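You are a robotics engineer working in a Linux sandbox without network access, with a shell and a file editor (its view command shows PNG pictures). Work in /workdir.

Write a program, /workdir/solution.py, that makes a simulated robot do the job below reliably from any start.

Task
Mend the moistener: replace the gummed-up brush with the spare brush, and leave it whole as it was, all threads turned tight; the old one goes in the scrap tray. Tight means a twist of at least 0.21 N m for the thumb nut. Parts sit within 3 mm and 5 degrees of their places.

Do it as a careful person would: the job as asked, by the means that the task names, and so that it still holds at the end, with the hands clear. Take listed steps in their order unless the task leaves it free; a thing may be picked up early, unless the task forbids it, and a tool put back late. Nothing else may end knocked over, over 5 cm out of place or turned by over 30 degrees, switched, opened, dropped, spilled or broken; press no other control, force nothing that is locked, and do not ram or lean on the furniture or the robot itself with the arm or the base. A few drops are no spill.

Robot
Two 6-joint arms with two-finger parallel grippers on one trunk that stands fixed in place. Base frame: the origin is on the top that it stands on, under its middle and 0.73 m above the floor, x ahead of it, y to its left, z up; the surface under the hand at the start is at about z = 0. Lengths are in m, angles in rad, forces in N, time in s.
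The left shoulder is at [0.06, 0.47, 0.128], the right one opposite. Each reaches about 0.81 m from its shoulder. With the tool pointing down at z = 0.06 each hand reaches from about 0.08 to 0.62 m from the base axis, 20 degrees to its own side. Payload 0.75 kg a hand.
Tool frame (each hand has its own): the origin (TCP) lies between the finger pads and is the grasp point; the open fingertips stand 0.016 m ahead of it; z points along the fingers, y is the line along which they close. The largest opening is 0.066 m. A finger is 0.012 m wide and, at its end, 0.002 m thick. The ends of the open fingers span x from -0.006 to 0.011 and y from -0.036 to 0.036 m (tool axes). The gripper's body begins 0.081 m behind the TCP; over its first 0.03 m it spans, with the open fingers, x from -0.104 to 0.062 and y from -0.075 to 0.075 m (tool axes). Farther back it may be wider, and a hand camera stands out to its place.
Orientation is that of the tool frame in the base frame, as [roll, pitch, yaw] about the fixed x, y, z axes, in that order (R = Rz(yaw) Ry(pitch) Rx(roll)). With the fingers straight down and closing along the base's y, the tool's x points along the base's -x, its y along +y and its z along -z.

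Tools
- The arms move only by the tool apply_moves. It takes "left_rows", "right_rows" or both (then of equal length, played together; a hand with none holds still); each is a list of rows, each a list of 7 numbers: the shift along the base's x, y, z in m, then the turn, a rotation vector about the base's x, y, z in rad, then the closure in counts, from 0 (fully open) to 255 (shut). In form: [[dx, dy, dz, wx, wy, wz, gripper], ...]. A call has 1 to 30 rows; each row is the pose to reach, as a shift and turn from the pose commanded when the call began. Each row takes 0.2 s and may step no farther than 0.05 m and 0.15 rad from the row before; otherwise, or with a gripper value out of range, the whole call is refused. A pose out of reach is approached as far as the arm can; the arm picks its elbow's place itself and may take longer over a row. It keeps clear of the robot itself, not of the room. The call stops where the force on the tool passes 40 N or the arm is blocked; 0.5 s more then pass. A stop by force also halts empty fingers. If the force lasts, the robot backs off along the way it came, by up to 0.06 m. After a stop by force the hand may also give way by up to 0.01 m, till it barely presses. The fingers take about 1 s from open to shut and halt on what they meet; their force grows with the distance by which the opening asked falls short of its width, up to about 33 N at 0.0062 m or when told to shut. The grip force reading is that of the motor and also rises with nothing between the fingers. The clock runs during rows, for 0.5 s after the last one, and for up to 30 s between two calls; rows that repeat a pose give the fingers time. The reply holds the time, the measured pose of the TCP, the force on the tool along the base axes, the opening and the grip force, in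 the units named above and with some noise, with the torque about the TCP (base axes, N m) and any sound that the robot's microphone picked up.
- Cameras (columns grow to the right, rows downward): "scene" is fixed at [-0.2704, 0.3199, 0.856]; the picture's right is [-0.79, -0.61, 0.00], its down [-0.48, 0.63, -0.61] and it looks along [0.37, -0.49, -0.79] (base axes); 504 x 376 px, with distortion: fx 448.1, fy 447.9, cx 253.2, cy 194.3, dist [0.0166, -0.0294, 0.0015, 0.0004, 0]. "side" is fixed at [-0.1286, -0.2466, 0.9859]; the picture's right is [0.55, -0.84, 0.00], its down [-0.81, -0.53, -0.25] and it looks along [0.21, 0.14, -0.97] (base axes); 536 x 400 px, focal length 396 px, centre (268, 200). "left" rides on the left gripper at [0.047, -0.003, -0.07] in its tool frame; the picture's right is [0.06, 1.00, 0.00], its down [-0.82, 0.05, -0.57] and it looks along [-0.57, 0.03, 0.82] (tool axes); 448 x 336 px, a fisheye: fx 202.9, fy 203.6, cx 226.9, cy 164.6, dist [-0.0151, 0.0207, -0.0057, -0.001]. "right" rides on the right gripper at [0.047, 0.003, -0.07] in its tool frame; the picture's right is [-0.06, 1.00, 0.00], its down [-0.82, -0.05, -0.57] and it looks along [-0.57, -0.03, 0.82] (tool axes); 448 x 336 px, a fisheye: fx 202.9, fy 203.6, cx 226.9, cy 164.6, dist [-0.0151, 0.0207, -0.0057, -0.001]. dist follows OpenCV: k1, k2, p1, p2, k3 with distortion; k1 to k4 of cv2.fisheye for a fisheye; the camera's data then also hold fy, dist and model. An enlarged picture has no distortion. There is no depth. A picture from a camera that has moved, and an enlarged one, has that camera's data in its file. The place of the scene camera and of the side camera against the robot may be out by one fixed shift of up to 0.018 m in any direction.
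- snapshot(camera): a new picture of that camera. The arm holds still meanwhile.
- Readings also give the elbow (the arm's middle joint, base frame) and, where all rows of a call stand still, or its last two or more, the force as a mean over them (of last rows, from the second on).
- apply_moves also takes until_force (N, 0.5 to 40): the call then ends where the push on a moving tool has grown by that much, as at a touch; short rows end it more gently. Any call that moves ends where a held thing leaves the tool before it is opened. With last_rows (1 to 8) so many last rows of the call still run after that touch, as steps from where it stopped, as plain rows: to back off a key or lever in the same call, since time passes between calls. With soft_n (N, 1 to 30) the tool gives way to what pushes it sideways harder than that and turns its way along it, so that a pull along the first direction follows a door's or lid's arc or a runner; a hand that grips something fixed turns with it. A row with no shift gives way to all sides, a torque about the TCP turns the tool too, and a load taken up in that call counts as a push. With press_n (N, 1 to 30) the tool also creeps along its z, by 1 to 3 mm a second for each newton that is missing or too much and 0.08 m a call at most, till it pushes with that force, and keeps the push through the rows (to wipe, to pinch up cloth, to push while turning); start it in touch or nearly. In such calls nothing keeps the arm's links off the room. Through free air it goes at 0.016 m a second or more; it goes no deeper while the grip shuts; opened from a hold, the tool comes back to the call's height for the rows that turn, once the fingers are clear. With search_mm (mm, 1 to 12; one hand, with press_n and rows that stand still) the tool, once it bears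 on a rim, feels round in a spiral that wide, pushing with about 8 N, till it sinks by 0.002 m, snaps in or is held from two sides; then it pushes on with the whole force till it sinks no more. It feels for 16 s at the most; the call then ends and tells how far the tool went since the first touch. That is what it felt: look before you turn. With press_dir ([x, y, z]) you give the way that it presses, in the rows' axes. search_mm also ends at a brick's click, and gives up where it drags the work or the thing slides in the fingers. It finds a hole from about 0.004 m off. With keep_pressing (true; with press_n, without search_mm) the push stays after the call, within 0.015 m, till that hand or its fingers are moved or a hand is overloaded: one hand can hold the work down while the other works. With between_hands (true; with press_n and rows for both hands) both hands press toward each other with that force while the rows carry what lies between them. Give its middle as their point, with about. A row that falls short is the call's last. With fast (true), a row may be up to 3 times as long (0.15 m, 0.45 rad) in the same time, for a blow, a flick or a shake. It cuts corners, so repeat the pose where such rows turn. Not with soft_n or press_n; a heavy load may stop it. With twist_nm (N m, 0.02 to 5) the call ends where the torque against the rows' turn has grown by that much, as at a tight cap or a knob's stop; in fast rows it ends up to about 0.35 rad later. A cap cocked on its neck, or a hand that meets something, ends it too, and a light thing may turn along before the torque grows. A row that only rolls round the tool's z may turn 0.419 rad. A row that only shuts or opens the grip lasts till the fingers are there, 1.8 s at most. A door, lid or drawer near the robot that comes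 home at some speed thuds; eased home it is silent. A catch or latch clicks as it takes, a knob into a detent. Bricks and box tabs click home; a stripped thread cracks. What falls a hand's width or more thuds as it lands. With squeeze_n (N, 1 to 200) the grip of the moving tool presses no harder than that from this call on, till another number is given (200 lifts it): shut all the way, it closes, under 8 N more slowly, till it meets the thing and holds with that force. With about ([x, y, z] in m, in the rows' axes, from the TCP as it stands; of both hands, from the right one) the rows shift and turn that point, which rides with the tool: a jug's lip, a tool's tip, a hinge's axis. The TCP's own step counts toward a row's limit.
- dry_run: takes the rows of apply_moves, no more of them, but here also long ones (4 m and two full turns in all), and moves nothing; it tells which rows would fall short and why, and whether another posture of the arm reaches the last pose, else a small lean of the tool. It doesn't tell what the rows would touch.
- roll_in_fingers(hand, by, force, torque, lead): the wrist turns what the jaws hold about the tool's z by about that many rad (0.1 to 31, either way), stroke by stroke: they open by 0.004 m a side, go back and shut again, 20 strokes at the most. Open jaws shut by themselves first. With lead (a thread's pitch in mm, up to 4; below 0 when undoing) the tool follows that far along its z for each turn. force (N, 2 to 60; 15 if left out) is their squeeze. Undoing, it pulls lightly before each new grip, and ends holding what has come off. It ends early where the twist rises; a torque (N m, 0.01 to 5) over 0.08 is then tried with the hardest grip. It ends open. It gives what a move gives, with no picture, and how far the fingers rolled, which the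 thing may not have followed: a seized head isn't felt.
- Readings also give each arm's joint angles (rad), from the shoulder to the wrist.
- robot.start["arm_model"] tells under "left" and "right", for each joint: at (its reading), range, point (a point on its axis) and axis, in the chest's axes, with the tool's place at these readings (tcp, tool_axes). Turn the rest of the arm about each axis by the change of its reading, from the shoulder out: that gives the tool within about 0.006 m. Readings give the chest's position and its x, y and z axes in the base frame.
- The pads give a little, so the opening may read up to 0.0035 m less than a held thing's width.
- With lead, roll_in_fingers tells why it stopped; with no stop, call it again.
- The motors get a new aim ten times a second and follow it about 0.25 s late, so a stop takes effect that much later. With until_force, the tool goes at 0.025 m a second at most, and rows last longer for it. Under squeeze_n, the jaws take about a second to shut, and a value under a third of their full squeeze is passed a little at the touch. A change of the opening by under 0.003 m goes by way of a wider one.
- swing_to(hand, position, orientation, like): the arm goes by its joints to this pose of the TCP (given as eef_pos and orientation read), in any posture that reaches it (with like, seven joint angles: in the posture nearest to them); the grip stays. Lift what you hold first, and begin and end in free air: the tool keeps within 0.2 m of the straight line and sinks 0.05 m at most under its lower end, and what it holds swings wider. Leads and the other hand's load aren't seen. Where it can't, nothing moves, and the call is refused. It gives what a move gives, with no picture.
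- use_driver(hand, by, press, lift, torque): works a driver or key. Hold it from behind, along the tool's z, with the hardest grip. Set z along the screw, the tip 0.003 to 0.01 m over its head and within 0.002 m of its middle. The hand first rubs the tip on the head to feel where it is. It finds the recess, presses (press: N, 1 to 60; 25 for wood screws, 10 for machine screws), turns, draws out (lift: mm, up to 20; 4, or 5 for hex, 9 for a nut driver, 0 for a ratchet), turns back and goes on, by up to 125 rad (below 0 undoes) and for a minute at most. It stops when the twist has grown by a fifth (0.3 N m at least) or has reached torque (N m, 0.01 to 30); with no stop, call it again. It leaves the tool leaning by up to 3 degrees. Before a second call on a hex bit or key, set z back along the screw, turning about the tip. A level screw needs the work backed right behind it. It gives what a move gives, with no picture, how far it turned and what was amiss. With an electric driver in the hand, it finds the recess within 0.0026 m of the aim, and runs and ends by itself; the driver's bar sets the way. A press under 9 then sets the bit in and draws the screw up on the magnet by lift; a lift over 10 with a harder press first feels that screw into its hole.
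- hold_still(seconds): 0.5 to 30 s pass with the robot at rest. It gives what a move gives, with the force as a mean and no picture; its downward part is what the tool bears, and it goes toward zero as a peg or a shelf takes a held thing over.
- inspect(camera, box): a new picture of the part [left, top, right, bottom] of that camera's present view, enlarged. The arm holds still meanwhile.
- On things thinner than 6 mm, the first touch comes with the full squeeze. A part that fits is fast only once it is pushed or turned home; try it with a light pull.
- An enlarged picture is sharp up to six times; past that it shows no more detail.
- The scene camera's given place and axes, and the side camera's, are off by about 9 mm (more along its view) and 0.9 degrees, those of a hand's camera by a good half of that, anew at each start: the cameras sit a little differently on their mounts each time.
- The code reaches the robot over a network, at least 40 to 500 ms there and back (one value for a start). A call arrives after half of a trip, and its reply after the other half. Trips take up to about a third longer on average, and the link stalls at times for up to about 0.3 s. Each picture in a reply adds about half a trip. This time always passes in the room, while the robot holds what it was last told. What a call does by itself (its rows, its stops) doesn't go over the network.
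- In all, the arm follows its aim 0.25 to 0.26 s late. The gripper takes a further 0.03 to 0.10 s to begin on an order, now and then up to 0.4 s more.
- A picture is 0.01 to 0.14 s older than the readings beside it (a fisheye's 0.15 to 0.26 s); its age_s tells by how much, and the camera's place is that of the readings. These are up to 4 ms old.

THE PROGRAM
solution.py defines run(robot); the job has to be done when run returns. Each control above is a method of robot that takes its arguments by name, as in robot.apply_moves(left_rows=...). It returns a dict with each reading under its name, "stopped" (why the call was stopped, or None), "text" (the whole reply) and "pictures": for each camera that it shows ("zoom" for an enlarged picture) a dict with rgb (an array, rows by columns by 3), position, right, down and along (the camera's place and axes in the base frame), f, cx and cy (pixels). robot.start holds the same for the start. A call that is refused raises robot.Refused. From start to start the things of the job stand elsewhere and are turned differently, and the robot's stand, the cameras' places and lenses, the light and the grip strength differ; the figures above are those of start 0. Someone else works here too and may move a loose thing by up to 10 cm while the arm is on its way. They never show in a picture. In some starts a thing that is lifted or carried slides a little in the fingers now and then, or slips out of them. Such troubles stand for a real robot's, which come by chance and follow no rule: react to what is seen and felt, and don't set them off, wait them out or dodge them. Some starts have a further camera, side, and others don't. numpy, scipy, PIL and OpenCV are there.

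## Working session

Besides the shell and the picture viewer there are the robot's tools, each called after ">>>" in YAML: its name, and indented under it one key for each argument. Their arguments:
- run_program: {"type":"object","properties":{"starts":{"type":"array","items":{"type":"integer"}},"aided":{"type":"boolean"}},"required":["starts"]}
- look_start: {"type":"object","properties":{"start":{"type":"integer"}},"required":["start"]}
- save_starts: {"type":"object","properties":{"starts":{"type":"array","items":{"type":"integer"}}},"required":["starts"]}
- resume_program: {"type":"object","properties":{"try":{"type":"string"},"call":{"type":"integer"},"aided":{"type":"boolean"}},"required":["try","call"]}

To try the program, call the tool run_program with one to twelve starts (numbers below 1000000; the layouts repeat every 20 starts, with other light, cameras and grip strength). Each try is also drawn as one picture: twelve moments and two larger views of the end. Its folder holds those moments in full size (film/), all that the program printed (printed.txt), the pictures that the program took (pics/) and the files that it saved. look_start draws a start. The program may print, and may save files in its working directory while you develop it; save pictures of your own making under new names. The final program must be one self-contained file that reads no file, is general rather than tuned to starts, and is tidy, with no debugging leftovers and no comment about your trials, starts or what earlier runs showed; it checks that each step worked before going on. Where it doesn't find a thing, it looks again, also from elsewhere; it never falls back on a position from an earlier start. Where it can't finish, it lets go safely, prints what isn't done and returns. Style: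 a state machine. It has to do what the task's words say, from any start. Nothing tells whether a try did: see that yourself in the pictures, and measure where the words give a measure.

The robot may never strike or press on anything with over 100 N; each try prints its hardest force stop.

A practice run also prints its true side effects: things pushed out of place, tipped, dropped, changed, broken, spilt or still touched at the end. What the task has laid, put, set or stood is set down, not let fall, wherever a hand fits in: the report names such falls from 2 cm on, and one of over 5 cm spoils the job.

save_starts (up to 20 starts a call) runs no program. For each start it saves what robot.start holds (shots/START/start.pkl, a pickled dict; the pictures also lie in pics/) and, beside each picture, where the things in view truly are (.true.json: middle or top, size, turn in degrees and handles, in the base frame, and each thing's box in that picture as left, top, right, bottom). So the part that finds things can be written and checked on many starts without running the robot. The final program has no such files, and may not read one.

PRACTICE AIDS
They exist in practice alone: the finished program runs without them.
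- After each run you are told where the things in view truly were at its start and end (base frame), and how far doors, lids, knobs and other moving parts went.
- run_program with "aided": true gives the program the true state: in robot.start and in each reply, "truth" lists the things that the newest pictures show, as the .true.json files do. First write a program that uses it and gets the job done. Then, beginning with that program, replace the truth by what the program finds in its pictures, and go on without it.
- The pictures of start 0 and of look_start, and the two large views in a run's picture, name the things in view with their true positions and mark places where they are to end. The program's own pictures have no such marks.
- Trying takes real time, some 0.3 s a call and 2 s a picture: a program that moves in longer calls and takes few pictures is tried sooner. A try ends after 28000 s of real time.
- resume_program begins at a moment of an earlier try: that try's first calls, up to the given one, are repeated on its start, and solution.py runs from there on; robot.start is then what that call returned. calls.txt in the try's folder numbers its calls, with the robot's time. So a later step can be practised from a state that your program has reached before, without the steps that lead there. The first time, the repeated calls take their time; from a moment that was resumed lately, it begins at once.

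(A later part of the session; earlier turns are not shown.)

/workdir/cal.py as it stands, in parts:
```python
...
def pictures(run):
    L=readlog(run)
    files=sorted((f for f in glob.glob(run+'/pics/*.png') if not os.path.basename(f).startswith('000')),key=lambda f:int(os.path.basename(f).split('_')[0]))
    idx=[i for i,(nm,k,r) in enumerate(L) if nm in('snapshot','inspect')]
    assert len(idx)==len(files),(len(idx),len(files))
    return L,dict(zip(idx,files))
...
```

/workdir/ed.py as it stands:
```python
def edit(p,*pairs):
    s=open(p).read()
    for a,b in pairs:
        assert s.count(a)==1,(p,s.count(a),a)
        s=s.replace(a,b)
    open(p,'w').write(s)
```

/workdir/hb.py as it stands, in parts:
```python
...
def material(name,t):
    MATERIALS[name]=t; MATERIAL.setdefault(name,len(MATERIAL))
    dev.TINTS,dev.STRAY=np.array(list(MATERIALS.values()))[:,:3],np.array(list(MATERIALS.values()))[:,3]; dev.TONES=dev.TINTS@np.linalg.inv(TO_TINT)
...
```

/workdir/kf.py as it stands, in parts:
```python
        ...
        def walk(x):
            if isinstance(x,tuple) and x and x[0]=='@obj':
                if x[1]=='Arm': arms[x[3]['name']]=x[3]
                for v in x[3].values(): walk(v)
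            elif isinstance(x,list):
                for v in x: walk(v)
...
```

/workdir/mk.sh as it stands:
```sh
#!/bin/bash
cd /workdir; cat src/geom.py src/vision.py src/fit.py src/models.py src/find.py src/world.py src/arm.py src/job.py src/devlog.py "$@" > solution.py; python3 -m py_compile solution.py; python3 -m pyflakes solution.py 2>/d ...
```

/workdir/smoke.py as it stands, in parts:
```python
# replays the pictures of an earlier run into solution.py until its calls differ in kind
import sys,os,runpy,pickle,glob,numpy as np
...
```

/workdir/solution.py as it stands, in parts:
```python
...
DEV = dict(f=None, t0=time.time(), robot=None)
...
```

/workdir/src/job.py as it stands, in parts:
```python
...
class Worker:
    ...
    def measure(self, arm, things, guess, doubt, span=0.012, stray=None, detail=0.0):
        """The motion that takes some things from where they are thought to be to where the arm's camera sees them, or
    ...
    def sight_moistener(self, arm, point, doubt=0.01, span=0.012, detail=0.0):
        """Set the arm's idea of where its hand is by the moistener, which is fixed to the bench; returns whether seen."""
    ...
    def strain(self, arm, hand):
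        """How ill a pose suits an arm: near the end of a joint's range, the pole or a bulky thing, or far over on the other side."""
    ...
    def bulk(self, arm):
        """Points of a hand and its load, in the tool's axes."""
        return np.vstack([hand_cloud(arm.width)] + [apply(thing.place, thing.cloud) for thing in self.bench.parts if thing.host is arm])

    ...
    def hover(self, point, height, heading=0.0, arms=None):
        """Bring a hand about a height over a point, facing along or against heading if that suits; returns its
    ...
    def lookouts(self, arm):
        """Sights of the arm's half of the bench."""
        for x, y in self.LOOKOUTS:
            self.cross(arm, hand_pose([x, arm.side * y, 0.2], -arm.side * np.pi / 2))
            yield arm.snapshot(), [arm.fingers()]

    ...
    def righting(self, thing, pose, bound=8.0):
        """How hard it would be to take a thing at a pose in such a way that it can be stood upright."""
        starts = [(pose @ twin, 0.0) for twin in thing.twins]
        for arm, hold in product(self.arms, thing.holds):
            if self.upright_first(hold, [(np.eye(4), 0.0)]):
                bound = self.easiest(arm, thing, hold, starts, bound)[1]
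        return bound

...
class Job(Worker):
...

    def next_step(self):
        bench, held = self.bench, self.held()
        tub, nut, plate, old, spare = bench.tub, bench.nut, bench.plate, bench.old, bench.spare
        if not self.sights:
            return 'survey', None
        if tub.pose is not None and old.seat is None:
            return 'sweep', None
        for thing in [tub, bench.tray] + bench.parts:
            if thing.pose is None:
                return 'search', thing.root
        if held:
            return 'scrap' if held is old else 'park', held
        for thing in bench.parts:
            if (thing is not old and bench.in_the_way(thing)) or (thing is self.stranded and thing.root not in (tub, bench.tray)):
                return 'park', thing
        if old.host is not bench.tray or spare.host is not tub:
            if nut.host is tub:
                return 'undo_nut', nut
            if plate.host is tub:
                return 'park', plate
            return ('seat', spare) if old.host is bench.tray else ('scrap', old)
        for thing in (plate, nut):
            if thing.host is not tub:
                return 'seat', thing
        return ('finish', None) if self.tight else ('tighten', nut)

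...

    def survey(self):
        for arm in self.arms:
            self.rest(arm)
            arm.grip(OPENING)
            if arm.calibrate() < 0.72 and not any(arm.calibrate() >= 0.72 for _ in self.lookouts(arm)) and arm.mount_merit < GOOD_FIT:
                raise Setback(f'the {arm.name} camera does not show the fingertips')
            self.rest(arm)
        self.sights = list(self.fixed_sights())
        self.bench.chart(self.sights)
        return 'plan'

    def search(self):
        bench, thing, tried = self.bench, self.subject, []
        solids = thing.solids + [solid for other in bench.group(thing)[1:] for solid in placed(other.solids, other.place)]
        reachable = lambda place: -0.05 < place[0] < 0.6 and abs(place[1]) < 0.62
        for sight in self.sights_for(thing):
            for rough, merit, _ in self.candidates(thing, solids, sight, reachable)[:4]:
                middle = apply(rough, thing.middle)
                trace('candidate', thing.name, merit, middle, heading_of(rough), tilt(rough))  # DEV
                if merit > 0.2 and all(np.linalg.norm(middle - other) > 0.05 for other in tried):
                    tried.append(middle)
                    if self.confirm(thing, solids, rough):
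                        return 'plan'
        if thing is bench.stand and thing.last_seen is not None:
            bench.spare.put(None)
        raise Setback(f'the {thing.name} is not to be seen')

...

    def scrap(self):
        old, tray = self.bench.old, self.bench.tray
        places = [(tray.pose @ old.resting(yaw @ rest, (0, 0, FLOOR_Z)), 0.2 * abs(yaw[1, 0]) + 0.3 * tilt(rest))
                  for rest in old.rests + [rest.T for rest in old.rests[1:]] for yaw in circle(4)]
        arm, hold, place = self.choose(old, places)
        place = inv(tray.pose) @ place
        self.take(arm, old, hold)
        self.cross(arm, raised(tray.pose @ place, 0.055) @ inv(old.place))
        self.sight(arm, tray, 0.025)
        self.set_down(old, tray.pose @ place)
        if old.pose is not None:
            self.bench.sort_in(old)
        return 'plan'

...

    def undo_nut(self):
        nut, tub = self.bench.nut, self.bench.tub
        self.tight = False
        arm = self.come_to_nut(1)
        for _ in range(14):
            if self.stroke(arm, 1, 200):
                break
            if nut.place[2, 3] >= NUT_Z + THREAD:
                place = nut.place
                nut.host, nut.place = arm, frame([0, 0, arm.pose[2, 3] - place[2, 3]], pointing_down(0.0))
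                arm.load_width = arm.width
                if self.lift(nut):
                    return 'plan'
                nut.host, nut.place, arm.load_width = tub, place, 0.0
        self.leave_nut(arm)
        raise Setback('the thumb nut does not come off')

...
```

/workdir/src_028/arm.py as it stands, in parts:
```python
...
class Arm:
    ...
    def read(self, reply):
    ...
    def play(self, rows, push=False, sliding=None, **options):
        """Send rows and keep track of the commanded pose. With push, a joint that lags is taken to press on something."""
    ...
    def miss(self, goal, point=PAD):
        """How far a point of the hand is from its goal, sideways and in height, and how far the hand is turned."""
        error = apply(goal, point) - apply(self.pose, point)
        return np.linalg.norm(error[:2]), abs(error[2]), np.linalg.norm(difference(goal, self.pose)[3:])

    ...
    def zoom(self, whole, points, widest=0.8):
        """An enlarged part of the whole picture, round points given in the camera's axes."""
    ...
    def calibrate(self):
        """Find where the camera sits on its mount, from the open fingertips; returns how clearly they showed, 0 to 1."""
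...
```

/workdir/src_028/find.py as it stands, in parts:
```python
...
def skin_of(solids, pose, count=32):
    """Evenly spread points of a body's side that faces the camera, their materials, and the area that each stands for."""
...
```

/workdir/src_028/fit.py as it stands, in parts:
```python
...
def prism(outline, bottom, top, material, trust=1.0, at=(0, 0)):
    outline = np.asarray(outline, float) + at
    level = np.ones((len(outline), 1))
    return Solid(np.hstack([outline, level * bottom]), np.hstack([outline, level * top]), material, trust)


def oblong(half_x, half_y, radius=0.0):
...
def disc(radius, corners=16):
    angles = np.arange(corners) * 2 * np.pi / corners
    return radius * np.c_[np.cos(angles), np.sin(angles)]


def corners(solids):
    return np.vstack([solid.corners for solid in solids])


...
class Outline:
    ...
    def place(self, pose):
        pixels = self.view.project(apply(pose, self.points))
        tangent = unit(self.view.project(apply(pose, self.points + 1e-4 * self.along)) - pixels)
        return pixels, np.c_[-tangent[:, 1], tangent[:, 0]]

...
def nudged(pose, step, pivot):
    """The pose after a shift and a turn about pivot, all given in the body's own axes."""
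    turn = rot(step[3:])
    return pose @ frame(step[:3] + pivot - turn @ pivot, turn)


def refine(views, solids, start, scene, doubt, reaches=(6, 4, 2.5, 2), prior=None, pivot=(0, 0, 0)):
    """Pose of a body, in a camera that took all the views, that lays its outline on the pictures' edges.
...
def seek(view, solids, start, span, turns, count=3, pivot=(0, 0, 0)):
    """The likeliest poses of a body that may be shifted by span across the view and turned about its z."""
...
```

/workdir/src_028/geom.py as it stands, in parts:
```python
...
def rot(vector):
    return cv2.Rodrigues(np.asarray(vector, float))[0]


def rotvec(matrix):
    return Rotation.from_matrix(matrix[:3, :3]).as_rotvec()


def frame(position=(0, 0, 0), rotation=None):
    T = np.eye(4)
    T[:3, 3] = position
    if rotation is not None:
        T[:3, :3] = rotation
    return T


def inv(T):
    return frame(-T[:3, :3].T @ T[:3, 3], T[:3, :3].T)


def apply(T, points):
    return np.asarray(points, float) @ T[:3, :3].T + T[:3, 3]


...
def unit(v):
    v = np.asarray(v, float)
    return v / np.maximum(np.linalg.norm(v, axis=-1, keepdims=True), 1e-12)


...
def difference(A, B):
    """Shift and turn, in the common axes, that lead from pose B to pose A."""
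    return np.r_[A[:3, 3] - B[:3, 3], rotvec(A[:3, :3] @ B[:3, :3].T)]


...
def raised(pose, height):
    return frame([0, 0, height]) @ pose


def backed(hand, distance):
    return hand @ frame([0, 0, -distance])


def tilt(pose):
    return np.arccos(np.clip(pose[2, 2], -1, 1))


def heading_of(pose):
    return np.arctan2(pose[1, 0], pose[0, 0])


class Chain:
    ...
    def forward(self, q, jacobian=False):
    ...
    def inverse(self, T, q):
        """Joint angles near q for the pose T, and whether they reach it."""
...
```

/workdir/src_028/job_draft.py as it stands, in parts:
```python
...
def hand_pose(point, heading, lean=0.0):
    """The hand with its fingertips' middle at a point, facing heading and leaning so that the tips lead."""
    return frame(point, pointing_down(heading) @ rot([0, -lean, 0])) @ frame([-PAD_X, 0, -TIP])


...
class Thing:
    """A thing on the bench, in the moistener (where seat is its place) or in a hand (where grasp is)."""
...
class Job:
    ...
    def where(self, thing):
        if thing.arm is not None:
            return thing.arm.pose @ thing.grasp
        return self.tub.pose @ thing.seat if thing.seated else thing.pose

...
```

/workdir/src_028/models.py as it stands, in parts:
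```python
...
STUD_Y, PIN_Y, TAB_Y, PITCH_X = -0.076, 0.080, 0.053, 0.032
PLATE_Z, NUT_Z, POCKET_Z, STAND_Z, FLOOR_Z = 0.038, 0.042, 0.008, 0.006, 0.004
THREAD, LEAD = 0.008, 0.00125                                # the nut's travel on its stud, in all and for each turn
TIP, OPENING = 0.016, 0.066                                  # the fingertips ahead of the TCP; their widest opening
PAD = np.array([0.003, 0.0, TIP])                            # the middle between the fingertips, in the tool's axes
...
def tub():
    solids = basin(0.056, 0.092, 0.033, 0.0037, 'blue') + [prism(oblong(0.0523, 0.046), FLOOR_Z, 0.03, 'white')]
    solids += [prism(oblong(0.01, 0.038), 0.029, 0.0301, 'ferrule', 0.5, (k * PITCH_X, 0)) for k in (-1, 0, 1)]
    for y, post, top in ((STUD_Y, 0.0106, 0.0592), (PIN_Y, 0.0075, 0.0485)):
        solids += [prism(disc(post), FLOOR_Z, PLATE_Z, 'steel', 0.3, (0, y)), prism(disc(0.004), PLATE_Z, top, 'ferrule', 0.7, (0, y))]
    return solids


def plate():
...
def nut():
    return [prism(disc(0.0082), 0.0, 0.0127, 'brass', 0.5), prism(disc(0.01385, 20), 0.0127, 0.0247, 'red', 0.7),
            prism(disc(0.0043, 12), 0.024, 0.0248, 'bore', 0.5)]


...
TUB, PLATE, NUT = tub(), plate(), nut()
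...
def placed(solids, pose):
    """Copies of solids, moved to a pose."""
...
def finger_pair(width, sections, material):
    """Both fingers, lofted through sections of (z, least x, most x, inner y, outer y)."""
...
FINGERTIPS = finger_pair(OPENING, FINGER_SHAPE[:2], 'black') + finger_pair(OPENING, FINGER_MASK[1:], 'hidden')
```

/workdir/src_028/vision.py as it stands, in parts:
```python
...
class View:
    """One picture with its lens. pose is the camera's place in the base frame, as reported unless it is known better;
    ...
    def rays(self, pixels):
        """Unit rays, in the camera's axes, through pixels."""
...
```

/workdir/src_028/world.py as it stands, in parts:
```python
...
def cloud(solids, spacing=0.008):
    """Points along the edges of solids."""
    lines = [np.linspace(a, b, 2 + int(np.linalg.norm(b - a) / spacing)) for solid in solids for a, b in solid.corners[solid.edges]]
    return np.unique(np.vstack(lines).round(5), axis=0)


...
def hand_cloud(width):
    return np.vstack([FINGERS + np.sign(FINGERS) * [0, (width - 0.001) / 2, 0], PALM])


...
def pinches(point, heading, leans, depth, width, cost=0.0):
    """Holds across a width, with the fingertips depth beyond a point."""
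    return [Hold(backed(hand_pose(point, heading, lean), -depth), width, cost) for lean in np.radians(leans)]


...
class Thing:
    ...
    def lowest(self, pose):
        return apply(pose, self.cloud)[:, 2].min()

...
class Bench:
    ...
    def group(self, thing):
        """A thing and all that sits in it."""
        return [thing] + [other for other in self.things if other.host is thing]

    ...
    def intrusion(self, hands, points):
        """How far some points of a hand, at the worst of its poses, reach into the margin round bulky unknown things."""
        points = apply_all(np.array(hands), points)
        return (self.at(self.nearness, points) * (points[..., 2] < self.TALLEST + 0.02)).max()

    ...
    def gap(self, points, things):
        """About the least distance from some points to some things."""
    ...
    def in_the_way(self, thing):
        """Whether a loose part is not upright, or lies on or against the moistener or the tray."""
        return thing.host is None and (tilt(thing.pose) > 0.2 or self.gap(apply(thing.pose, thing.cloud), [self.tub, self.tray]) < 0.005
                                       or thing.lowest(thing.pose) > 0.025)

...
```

```bash
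cd /workdir && cp -r src src_028b && cat > /tmp/wrap.py <<'EOF'
R = {}
def r(f, n, text, count=1): R.setdefault(f, []).append((n, count, text.lstrip('\n')))
r('vision',4,'''
# From the logarithms of red, green and blue to brightness, warmth and greenness.
TO_TINT = np.array([[1 / 3, 1.0, -0.5], [1 / 3, 0.0, 1.0], [1 / 3, -1.0, -0.5]])
''')
r('fit',15,'''
GOOD_FIT = 0.45                                     # the least share of an outline that a picture must bear out
''')
r('fit',163,'''
        nearness = np.exp(-0.5 * (offsets / (reach * self.grain)) ** 2)
        merit = np.where((here >= before) & (here > after), here, 0) * nearness
''')
r('fit',166,'''
        peak = np.clip(0.5 * (a - c) / np.minimum(a - 2 * b + c, -1e-9), -0.5, 0.5)
        shift = offsets[best[1]] + 0.5 * self.grain * peak
''')
r('models',23,'''
        solids += [prism(disc(post), FLOOR_Z, PLATE_Z, 'steel', 0.3, (0, y)),
                   prism(disc(0.004), PLATE_Z, top, 'ferrule', 0.7, (0, y))]
''')
r('models',32,'''
    solids += [prism(oblong((b - a) / 2, slot_y), 0.0, 0.004, 'steel', at=((a + b) / 2, 0))
               for a, b in zip(borders[::2], borders[1::2])]
''')
r('models',50,'''
TUFTS = [prism(disc(0.0016, 8), 0.0717, 0.072, 'tuft', 0.3, (x, 0.00395 * k))
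         for x in (-0.0026, 0.0026) for k in range(-7, 8)]
''')
r('models',74,'''
# A finger as it is, and a little too large.
FINGER_SHAPE = [(TIP, -0.0015, 0.0087, -0.0003, 0.0006), (-0.025, -0.0163, 0.0175, 0.0039, 0.0175),
                (-0.081, -0.042, 0.0247, 0.006, 0.042)]
FINGER_MASK = [(TIP + 0.001, -0.0023, 0.0097, -0.001, 0.0015), (-0.025, -0.0173, 0.0187, 0.003, 0.02),
''',2)
r('find',19,'''
        explained = np.max([enlarged(ndimage.maximum_filter(material == k, blur)) * self.fits[..., k]
                            for k in np.unique(material)], 0)
''')
r('find',25,'''
        mask = cv2.morphologyEx(mask, cv2.MORPH_CLOSE, np.ones((3, 3), np.uint8))
        _, _, stats, middles = cv2.connectedComponentsWithStats(mask)
''')
r('find',29,'''
        """A table's value under each point of a skin at each pose, and the pixels that it covers (0 if unseen)."""
''')
r('find',49,'''
    """Evenly spread points of a body's side that faces the camera, their materials, and the area of each."""
''')
r('find',60,'''
    patch = size.prod() * (seen.mean(0) @ along / count) ** 2
    return apply(inv(pose), rays[hit] * depth[hit, None]), material[hit], patch
''')
r('find',72,'''
        poses = np.array([frame(shift) @ nudged(pose, np.r_[0, 0, 0, turn], pivot)
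                          for shift, turn in zip(shifts, turns)])
''')
r('find',109,'''
            if len(starts) < 2 + len(levels) and all(np.linalg.norm(difference(pose, other)[3:]) > 0.4
                                                     for other in starts):
''')
r('find',113,'''
            pose, agreement = refine([view], solids, pose, scene, [0.01] * 3 + list(looseness), (5, 4, 3, 2),
                                     pivot=pivot)
            colouring = evidence.colouring(skin_of(solids, pose), pose)
            found.append((view.pose @ pose, agreement * min(1.0, colouring / 0.55)))
''',2)
r('world',6,'''
    lines = [np.linspace(a, b, 2 + int(np.linalg.norm(b - a) / spacing))
             for solid in solids for a, b in solid.corners[solid.edges]]
''')
r('world',10,'''
FINGERS = np.vstack([cloud(finger_pair(0.001, FINGER_SHAPE, 'black'), 0.005) * [share, 1, 1]
                     for share in (1.0, 0.6, 0.2)])
''')
r('world',42,'''
PLATE_HOLDS = [hold for heading in (0, np.pi)
               for hold in pinches((0, TAB_Y, 0.02), heading, (0, 17, -17, 30), 0.005, 0.0116)]
''')
r('world',44,'''
               + pinches((0, 0, 0.044), 0, (0, -45, -50), 0.002, 0.061, 0.6)
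               + pinches((0, 0, 0.044), 0, (90, -90), 0.004, 0.061, 0.3))
''')
r('world',104,'''
        self.plate = Thing('keeper plate', PLATE, 'yellow', PLATE_HOLDS, seat=frame([0, 0, PLATE_Z]),
                           levels=(0.056, 0.028))
''')
r('world',135,'''
        """Map the bench from views, each listed with the fingers that it shows; unknown things count as steep."""
''')
r('world',152,'''
        cores = ndimage.binary_opening(covered, np.ones((4, 4)))
        bulky = depth(depth(~cores) < 0.07) > 0.07           # with its gaps filled
''')
r('world',158,'''
        """How far some points of a hand, at the worst of its poses, reach into the margin round bulky things."""
''')
r('world',214,'''
        return thing.host is None and (tilt(thing.pose) > 0.2 or thing.lowest(thing.pose) > 0.025
                                       or self.gap(apply(thing.pose, thing.cloud), [self.tub, self.tray]) < 0.005)
''',2)
r('world',227,'''
            if (np.linalg.norm(shift[:2]) < 0.0045 and -0.006 - play[0] < shift[2] < 0.006
                    and np.linalg.norm(miss[3:]) < play[1]):
''')
r('arm',61,'''
        near = self.joints if near is None else near
        joints, found = self.chain.inverse(frame(-self.shift) @ pose, near + self.offset)
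''')
r('arm',73,'''
        """Send rows and keep track of the commanded pose. With push, a joint that lags presses on something."""
        moves = {self.name + '_rows': [[*map(float, row), self.closure] for row in rows]}
        reply = self.robot.apply_moves(**moves, **options)
''',2)
r('arm',131,'''
        """Poses on the way to a goal, bowed aside by a share of its length, the wrist turning as its joints allow."""
''')
r('arm',139,'''
                      self.chain.forward(self.joints + self.offset + share * turn)[:3, :3])
                for share in np.arange(count + 1) / count]
''')
r('arm',193,'''
        picture = self.robot.inspect(camera=self.name, box=box.ravel().tolist())['pictures']['zoom']
        return View(picture, self.camera, whole)
''')
r('arm',199,'''
        """Find where the camera sits on its mount, from the open fingertips; returns how clearly they show, 0 to 1."""
''')
r('arm',203,'''
                for depth in np.linspace(-0.036, 0.036, 13)
                for pose in seek(whole, FINGERTIPS, frame([0, 0, depth]) @ given, 0.02, [0.0], 1, PAD)]
''')
r('job',27,'''
        solids = [solid for thing in things
                  for solid in placed(thing.solids + thing.trim * (len(things) == 1), inv(guess) @ thing.pose)]
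''')
r('job',46,'''
        """Set the arm's idea of where its hand is by the moistener, which is fixed; returns whether it was seen."""
''')
r('job',71,'''
        change = self.measure(arm, [thing], backed(arm.pose @ frame(PAD), 0.006),
                              [0.004, 0.001, 0.005, 0.012, 0.05, 0.015], stray=[0.01, 0, 0.011, 0, 0.12, 0])
''',2)
r('job',77,'''
        """How ill a pose suits an arm: near a joint's end, the pole or a bulky thing, or far over on the other side."""
''')
r('job',83,'''
        return (np.maximum([0.1, 0.1, 0.65, 1.4, 0.15, 0.5] - room, 0) @ [5, 5, 4, 2, 3, 2]
                + 3 * max(0.6 - joints[4], 0) + max(1.0 - joints[2], 0) + 0.02 * abs(joints[5])
                + 30 * max(0.075 - pole, 0) + 2 * max(-arm.side * hand[1, 3] - 0.1, 0)
''',3)
r('job',90,'''
        load = [apply(thing.place, thing.cloud) for thing in self.bench.parts if thing.host is arm]
        return np.vstack([hand_cloud(arm.width)] + load)
''')
r('job',101,'''
        routes = [(arm.route(goal, bow), bow) for bow in (0.0, 0.2, -0.2, 0.4, -0.4)]
        routes = [(route, bow) for route, bow in routes if not bow or self.strain(arm, route[len(route) // 2]) < 1.0]
        route = min(routes, key=lambda way: self.bench.intrusion(way[0], self.bulk(arm)) + 0.06 * abs(way[1]))[0]
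''',3)
r('job',136,'''
            hands = [hand_pose([*(point[:2] + shift * unit(toward)), point[2] + height], heading + turn)
                     for turn, shift in choices]
''')
r('job',139,'''
                hand = raised(hand, rise)
                options.append((0.4 * abs(np.sin(turn)) + 8 * shift + 5 * rise + self.strain(arm, hand), arm, hand))
''')
r('job',183,'''
        """The opening that leaves the fingers most room on their way to a hold on a thing at a pose, or None."""
''')
r('job',194,'''
        """Those of some places, each a pose and a cost, at which a hold keeps the hand steep; its lean costs extra."""
''')
r('job',270,'''
        slide = frame(miss[:3, 3] * [1, 0, 1], rot(rotvec(miss) * [0, 1, 0]))
        thing.host, thing.place = arm, pad @ slide @ inv(hold.pose @ pad)
''')
r('job',323,'''
    TIGHT, FIRM = 0.35, 0.5                     # twists at the wrist: safely over the 0.21 N m asked, and the aim
    NUDGES = 0.0012 * np.array([[0, 0], [0, 0], [1, 0], [-1, 0], [0, 1], [0, -1],
                                [1.5, 1.5], [-1.5, -1.5], [1.5, -1.5], [-1.5, 1.5]])
''',2)
r('job',351,'''
                 (bench.plate.host is bench.tub, 'the keeper plate is not on'),
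                 (self.tight, 'the thumb nut is not tight')]
''')
r('job',367,'''
            if ((thing is not old and bench.in_the_way(thing))
                    or (thing is self.stranded and thing.root not in (tub, bench.tray))):
''')
r('job',393,'''
            clear = arm.calibrate() >= 0.72 or any(arm.calibrate() >= 0.72 for _ in self.lookouts(arm))
            if not clear and arm.mount_merit < GOOD_FIT:
''')
r('job',402,'''
        solids = thing.solids + [solid for other in bench.group(thing)[1:]
                                 for solid in placed(other.solids, other.place)]
''')
r('job',419,'''
        aspect = thing.aspect + (self.visits['search', thing] - 1) * np.pi / 2
        arm = self.hover(middle, 0.11, heading_of(rough) + aspect)
''')
r('job',430,'''
        extent = 1.2 * corners(solids) - 0.2 * thing.middle
        views = [whole, arm.zoom(whole, apply(inv(arm.camera) @ found[0][0], extent))]
''')
r('job',435,'''
            pose, agreement = refine(views, solids + thing.trim, inv(arm.camera) @ start, scene,
                                     [0.01] * 3 + [loose, loose, 0.1], reaches, pivot=thing.middle)
''',2)
r('job',471,'''
            if (self.hover(middle, 0.11, heading_of(bench.tub.pose), [arm])
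                    and not self.sight_moistener(arm, middle, 0.03, 0.035)):
''')
r('job',486,'''
                extra = 2.0 + self.righting(thing, pose) if tilt(rest) else 0.15 * abs(heading_of(yaw))
                places.append((pose, cost + extra))
''')
r('job',593,'''
        rise = LEAD * (before - arm.joints[5]) / (2 * np.pi)
        nut.place[2, 3] = np.clip(nut.place[2, 3] + rise, NUT_Z, NUT_Z + THREAD)
''')
for f, items in R.items():
    L = open(f'src/{f}.py').read().splitlines(True)
    for n, count, text in sorted(items, reverse=True):
        if count > 1: print(f, n, ''.join(L[n-1:n-1+count]))
        L[n-1:n-1+count] = [text]
    open(f'src/{f}.py', 'w').write(''.join(L))
EOF
python3 /tmp/wrap.py | cut -c1-150; for f in geom vision fit models find world arm job; do awk -v f=$f 'length($0)>120 && $0 !~ /# DEV/ {print f":"NR":"$0}' src/$f.py; done
```

```text
models 74 FINGER_SHAPE = [(TIP, -0.0015, 0.0087, -0.0003, 0.0006), (-0.025, -0.0163, 0.0175, 0.0039, 0.0175), (-0.081, -0.042, 0.0247, 0.006, 0.042)]
FINGER_MASK = [(TIP + 0.001, -0.0023, 0.0097, -0.001, 0.0015), (-0.025, -0.0173, 0.0187, 0.003, 0.02),     # a little too large

find 113             pose, agreement = refine([view], solids, pose, scene, [0.01] * 3 + list(looseness), (5, 4, 3, 2), pivot=pivot)
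            found.append((view.pose @ pose, agreement * min(1.0, evidence.colouring(skin_of(solids, pose), pose) / 0.55)))

world 214         return thing.host is None and (tilt(thing.pose) > 0.2 or self.gap(apply(thing.pose, thing.cloud), [self.tub, self.tray]) < 0.005
                                       or thing.lowest(thing.pose) > 0.025)

arm 73         """Send rows and keep track of the commanded pose. With push, a joint that lags is taken to press on something."""
        reply = self.robot.apply_moves(**{self.name + '_rows': [[*map(float, row), self.closure] for row in rows]}, **options)

job 435             pose, agreement = refine(views, solids + thing.trim, inv(arm.camera) @ start, scene, [0.01] * 3 + [loose, loose, 0.1],
                                     reaches, pivot=thing.middle)

job 323     TIGHT, FIRM = 0.35, 0.5                                    # twists read at the wrist: surely over 0.21 N m; aimed at
    NUDGES = 0.0012 * np.array([[0, 0], [0, 0], [1, 0], [-1, 0], [0, 1], [0, -1], [1.5, 1.5], [-1.5, -1.5], [1.5, -1.5], [-1.5, 1.5]])

job 101         routes = [(arm.route(goal, bow), bow) for bow in (0.0, 0.2, -0.2, 0.4, -0.4)]
        route = min((option for option in routes if not option[1] or self.strain(arm, option[0][len(option[0]) // 2]) < 1.0),
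                    key=lambda option: self.bench.intrusion(option[0], self.bulk(arm)) + 0.06 * abs(option[1]))[0]

job 83         return (np.maximum([0.1, 0.1, 0.65, 1.4, 0.15, 0.5] - room, 0) @ [5, 5, 4, 2, 3, 2] + 3 * max(0.6 - joints[4], 0)
                + max(1.0 - joints[2], 0)
                + 0.02 * abs(joints[5]) + 30 * max(0.075 - pole, 0) + 2 * max(-arm.side * hand[1, 3] - 0.1, 0)

job 71         change = self.measure(arm, [thing], backed(arm.pose @ frame(PAD), 0.006), [0.004, 0.001, 0.005, 0.012, 0.05, 0.015],
                              stray=[0.01, 0, 0.011, 0, 0.12, 0])
```

```bash
cd /workdir && cat > src/head.py <<'EOF'
"""Mend the moistener: exchange its gummed-up brush for the spare one, and put it together again.

The parts are found, and followed in the fingers, by fitting solid models of them to the cameras' pictures. The arms
are set by the moistener, which is fixed to the bench. The state machine, Job, runs through

    survey -> search -> sweep -> undo_nut -> park (nut, plate) -> scrap -> seat (spare, plate, nut) -> tighten -> finish

and comes back to the state plan after each of these, which picks the next one from how things then stand. So a part
that has slipped or been moved is sought again, and a step that has failed is tried anew.
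"""
EOF
cat > mkclean.sh <<'EOF'
#!/bin/bash
cd /workdir; cat src/head.py src/geom.py src/vision.py src/fit.py src/models.py src/find.py src/world.py src/arm.py src/job.py | grep -v '# DEV' | python3 -c "
import sys,re
s=sys.stdin.read()
s=re.sub(r'\n+(# -{20,})', r'\n\n\n\1', s)
open('solution.py','w').write(s)"
python3 -m py_compile solution.py; wc solution.py; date
EOF
chmod +x mkclean.sh; python3 - <<'EOF'
from ed import edit
edit('src/job.py',
('''    def survey(self):
''','''    def survey(self):
        """Open the hands, find their cameras' places, and take a first look at the bench."""
'''),
('''    def search(self):
''','''    def search(self):
        """Look for a thing from one place after another."""
'''),
('''    def scrap(self):
''','''    def scrap(self):
        """Set the gummed-up brush down in the scrap tray."""
'''),
('''    def undo_nut(self):
''','''    def undo_nut(self):
        """Turn the nut back, stroke by stroke, until it can be lifted off its stud."""
'''),
('''    def next_step(self):
''','''    def next_step(self):
        """The state that is due, and the thing that it deals with."""
'''))
EOF
./mkclean.sh; awk 'length($0)>120' solution.py; grep -n "  # " solution.py | cut -c1-130; grep -nE "trace\(|record|checkpoint|DEV|truth|pickle|open\(" solution.py | cut -c1-120
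```

```text
 1808 11241 94067 solution.py
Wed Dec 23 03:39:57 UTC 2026
220:GOOD_FIT = 0.45                                     # the least share of an outline that a picture must bear out
490:THREAD, LEAD = 0.008, 0.00125                                # the nut's travel on its stud, in all and for each turn
491:TIP, OPENING = 0.016, 0.066                                  # the fingertips ahead of the TCP; their widest opening
492:PAD = np.array([0.003, 0.0, TIP])                            # the middle between the fingertips, in the tool's axes
710:Hold = namedtuple('Hold', 'pose width cost')                 # the hand's pose in the thing's axes
848:        bulky = depth(depth(~cores) < 0.07) > 0.07           # with its gaps filled
941:    SAG = np.array([0.0, -0.014, -0.011, 0.0, -0.001, 0.0])        # command minus reading, friction aside
942:    PLAY = np.array([0.002, 0.019, 0.006, 0.002, 0.002, 0.002])    # how far a moving joint trails its command
943:    STICK = np.array([0.005, 0.030, 0.016, 0.007, 0.010, 0.008])   # the most that a resting joint does
1147:    LOOKOUTS = [(0.22, 0.08), (0.22, 0.25), (0.24, 0.42)]      # for the left hand; mirrored for the right one
1153:        self.uses = Counter()                                  # of each hold, in all and at each spot
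1154:        self.stranded, self.daring = None, 0                   # a thing for which no hold is found, and how often
1464:    TIGHT, FIRM = 0.35, 0.5                     # twists at the wrist: safely over the 0.21 N m asked, and the aim
1472:        self.suspect = None                                    # a seated part that may be what keeps the next one out
1057:        return self.trace([moved(start, step * (k + 1) / count) for k in range(count)], **options)
1071:    def trace(self, poses, **options):
1248:        stopped = stopped or arm.trace(route[1:])['stopped']
```

```bash
cd /workdir && cat smoke.py | head -50; python3 smoke.py runs/028_start58 66 2>&1 | tail -5; python3 - <<'EOF'
import ast,re,builtins
src=open('/workdir/solution.py').read(); tree=ast.parse(src)
defs=[n.name for n in ast.walk(tree) if isinstance(n,(ast.FunctionDef,ast.ClassDef))]
tops=[t.id for n in tree.body if isinstance(n,ast.Assign) for x in n.targets for t in ast.walk(x) if isinstance(t,ast.Name)]
print('unused',[d for d in set(defs+tops) if len(re.findall(r'\b'+d+r'\b',src))<2])
bound=set(defs)|{n.id for n in ast.walk(tree) if isinstance(n,ast.Name) and isinstance(n.ctx,ast.Store)}|{a.arg for n in ast.walk(tree) if isinstance(n,ast.arguments) for a in n.args+n.kwonlyargs+([n.kwarg] if n.kwarg else [])+([n.vararg] if n.vararg else [])}|set(dir(builtins))|{'np','cv2','ndimage','Rotation','Counter','namedtuple','product','reason'}
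print('undefined',{n.id for n in ast.walk(tree) if isinstance(n,ast.Name) and n.id not in bound})
for f in ast.walk(tree):
    if isinstance(f,ast.FunctionDef):
        st={n.id for n in ast.walk(f) if isinstance(n,ast.Name) and isinstance(n.ctx,ast.Store)}|{a.arg for a in f.args.args}
        ld={n.id for n in ast.walk(f) if isinstance(n,ast.Name) and isinstance(n.ctx,ast.Load)}
        if st-ld-{'_','self'}: print(f.name, st-ld-{'_','self'})
EOF
```

```text
# replays the pictures of an earlier run into solution.py until its calls differ in kind
import sys,os,runpy,pickle,glob,numpy as np
from PIL import Image
sys.path.insert(0,'/workdir')
from dev import readlog
run=os.path.abspath(sys.argv[1]); L=readlog(run)
files=sorted((f for f in glob.glob(run+'/pics/*.png') if not os.path.basename(f).startswith('000')),key=lambda f:int(os.path.basename(f).split('_')[0]))
files=dict(zip([i for i,x in enumerate(L) if x[0] in('snapshot','inspect')],files))
class Done(BaseException): pass
class R:
    start=L[0][2]; n=0
    class Refused(Exception): pass
    def __getattr__(s,name):
        def call(**k):
            j=R.n+1
            if name=='apply_moves' and L[j][0]!=name: return L[max(i for i in range(j) if L[i][0]==name)][2]
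            while L[j][0]!=name or (name!='apply_moves' and L[j][1]['camera']!=k['camera']): j+=1
            R.n=j; r=L[j][2]
            if j>int(sys.argv[2]): raise Done()
            if j in files:
                for c in r['pictures']: r['pictures'][c]['rgb']=np.array(Image.open(files[j]).convert('RGB'))
            return r
        return call
os.makedirs('/tmp/smoke',exist_ok=True); os.chdir('/tmp/smoke')
G=runpy.run_path('/workdir/solution.py'); G['Arm'].miss=lambda *a:(0,0,0)
try: G['run'](R())
except Done: print('ok to',R.n)
Setback in survey: list index out of range.
Setback in survey: list index out of range.
Setback in survey: list index out of range.
ok to 141
unused []
undefined set()
```

```bash
cd /workdir && python3 smoke.py runs/028_start58 66 2>&1 | head -5; head -12 runs/028_start58/trace.txt | cut -c1-120; python3 smoke.py runs/021_start23 66 2>&1 | head;  python3 smoke.py runs/028_start43 66 2>&1 | head -4
```

```text
Setback in survey: list index out of range.
Setback in survey: list index out of range.
Setback in survey: list index out of range.
ok to 141
0 == survey real 0 cpu 0
5 calibrate left 0.869 [-2.4  7.  -6.1 -0.1 -0.3 -0.9] 0.841
10 calibrate right 0.809 [ 0.3  1.4 -1.9  0.2  0.1 -0.9] 0.806
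11 == search_moistener real 24 cpu 4
12 candidate moistener 0.404 [0.248 0.064 0.018] -0.00468 0.0176
18 confirm moistener 0.917 [0.235 0.051 0.032] -0.0176 0.0203 [(np.float64(1.09), np.float64(0.02)), (np.float64(1.09), 
18 == sweep real 72 cpu 13
24 saw moistener 0.83 [-1.3  0.3  0.8] [15.8 10.9 -5.5]
42 saw moistener 0.825 [ -1.  -16.1  -0.1] [-26.8  33.2  20.9]
49 == search_tray real 166 cpu 24
51 candidate scrap tray 0.863 [ 0.255  0.328 -0.017] 3.14 0.0215
55 confirm scrap tray 0.82 [0.231 0.294 0.01 ] -0.00282 0.0136 [(np.float64(1.2), np.float64(0.01)), (np.float64(1.2), n
ok to 67
ok to 67
```

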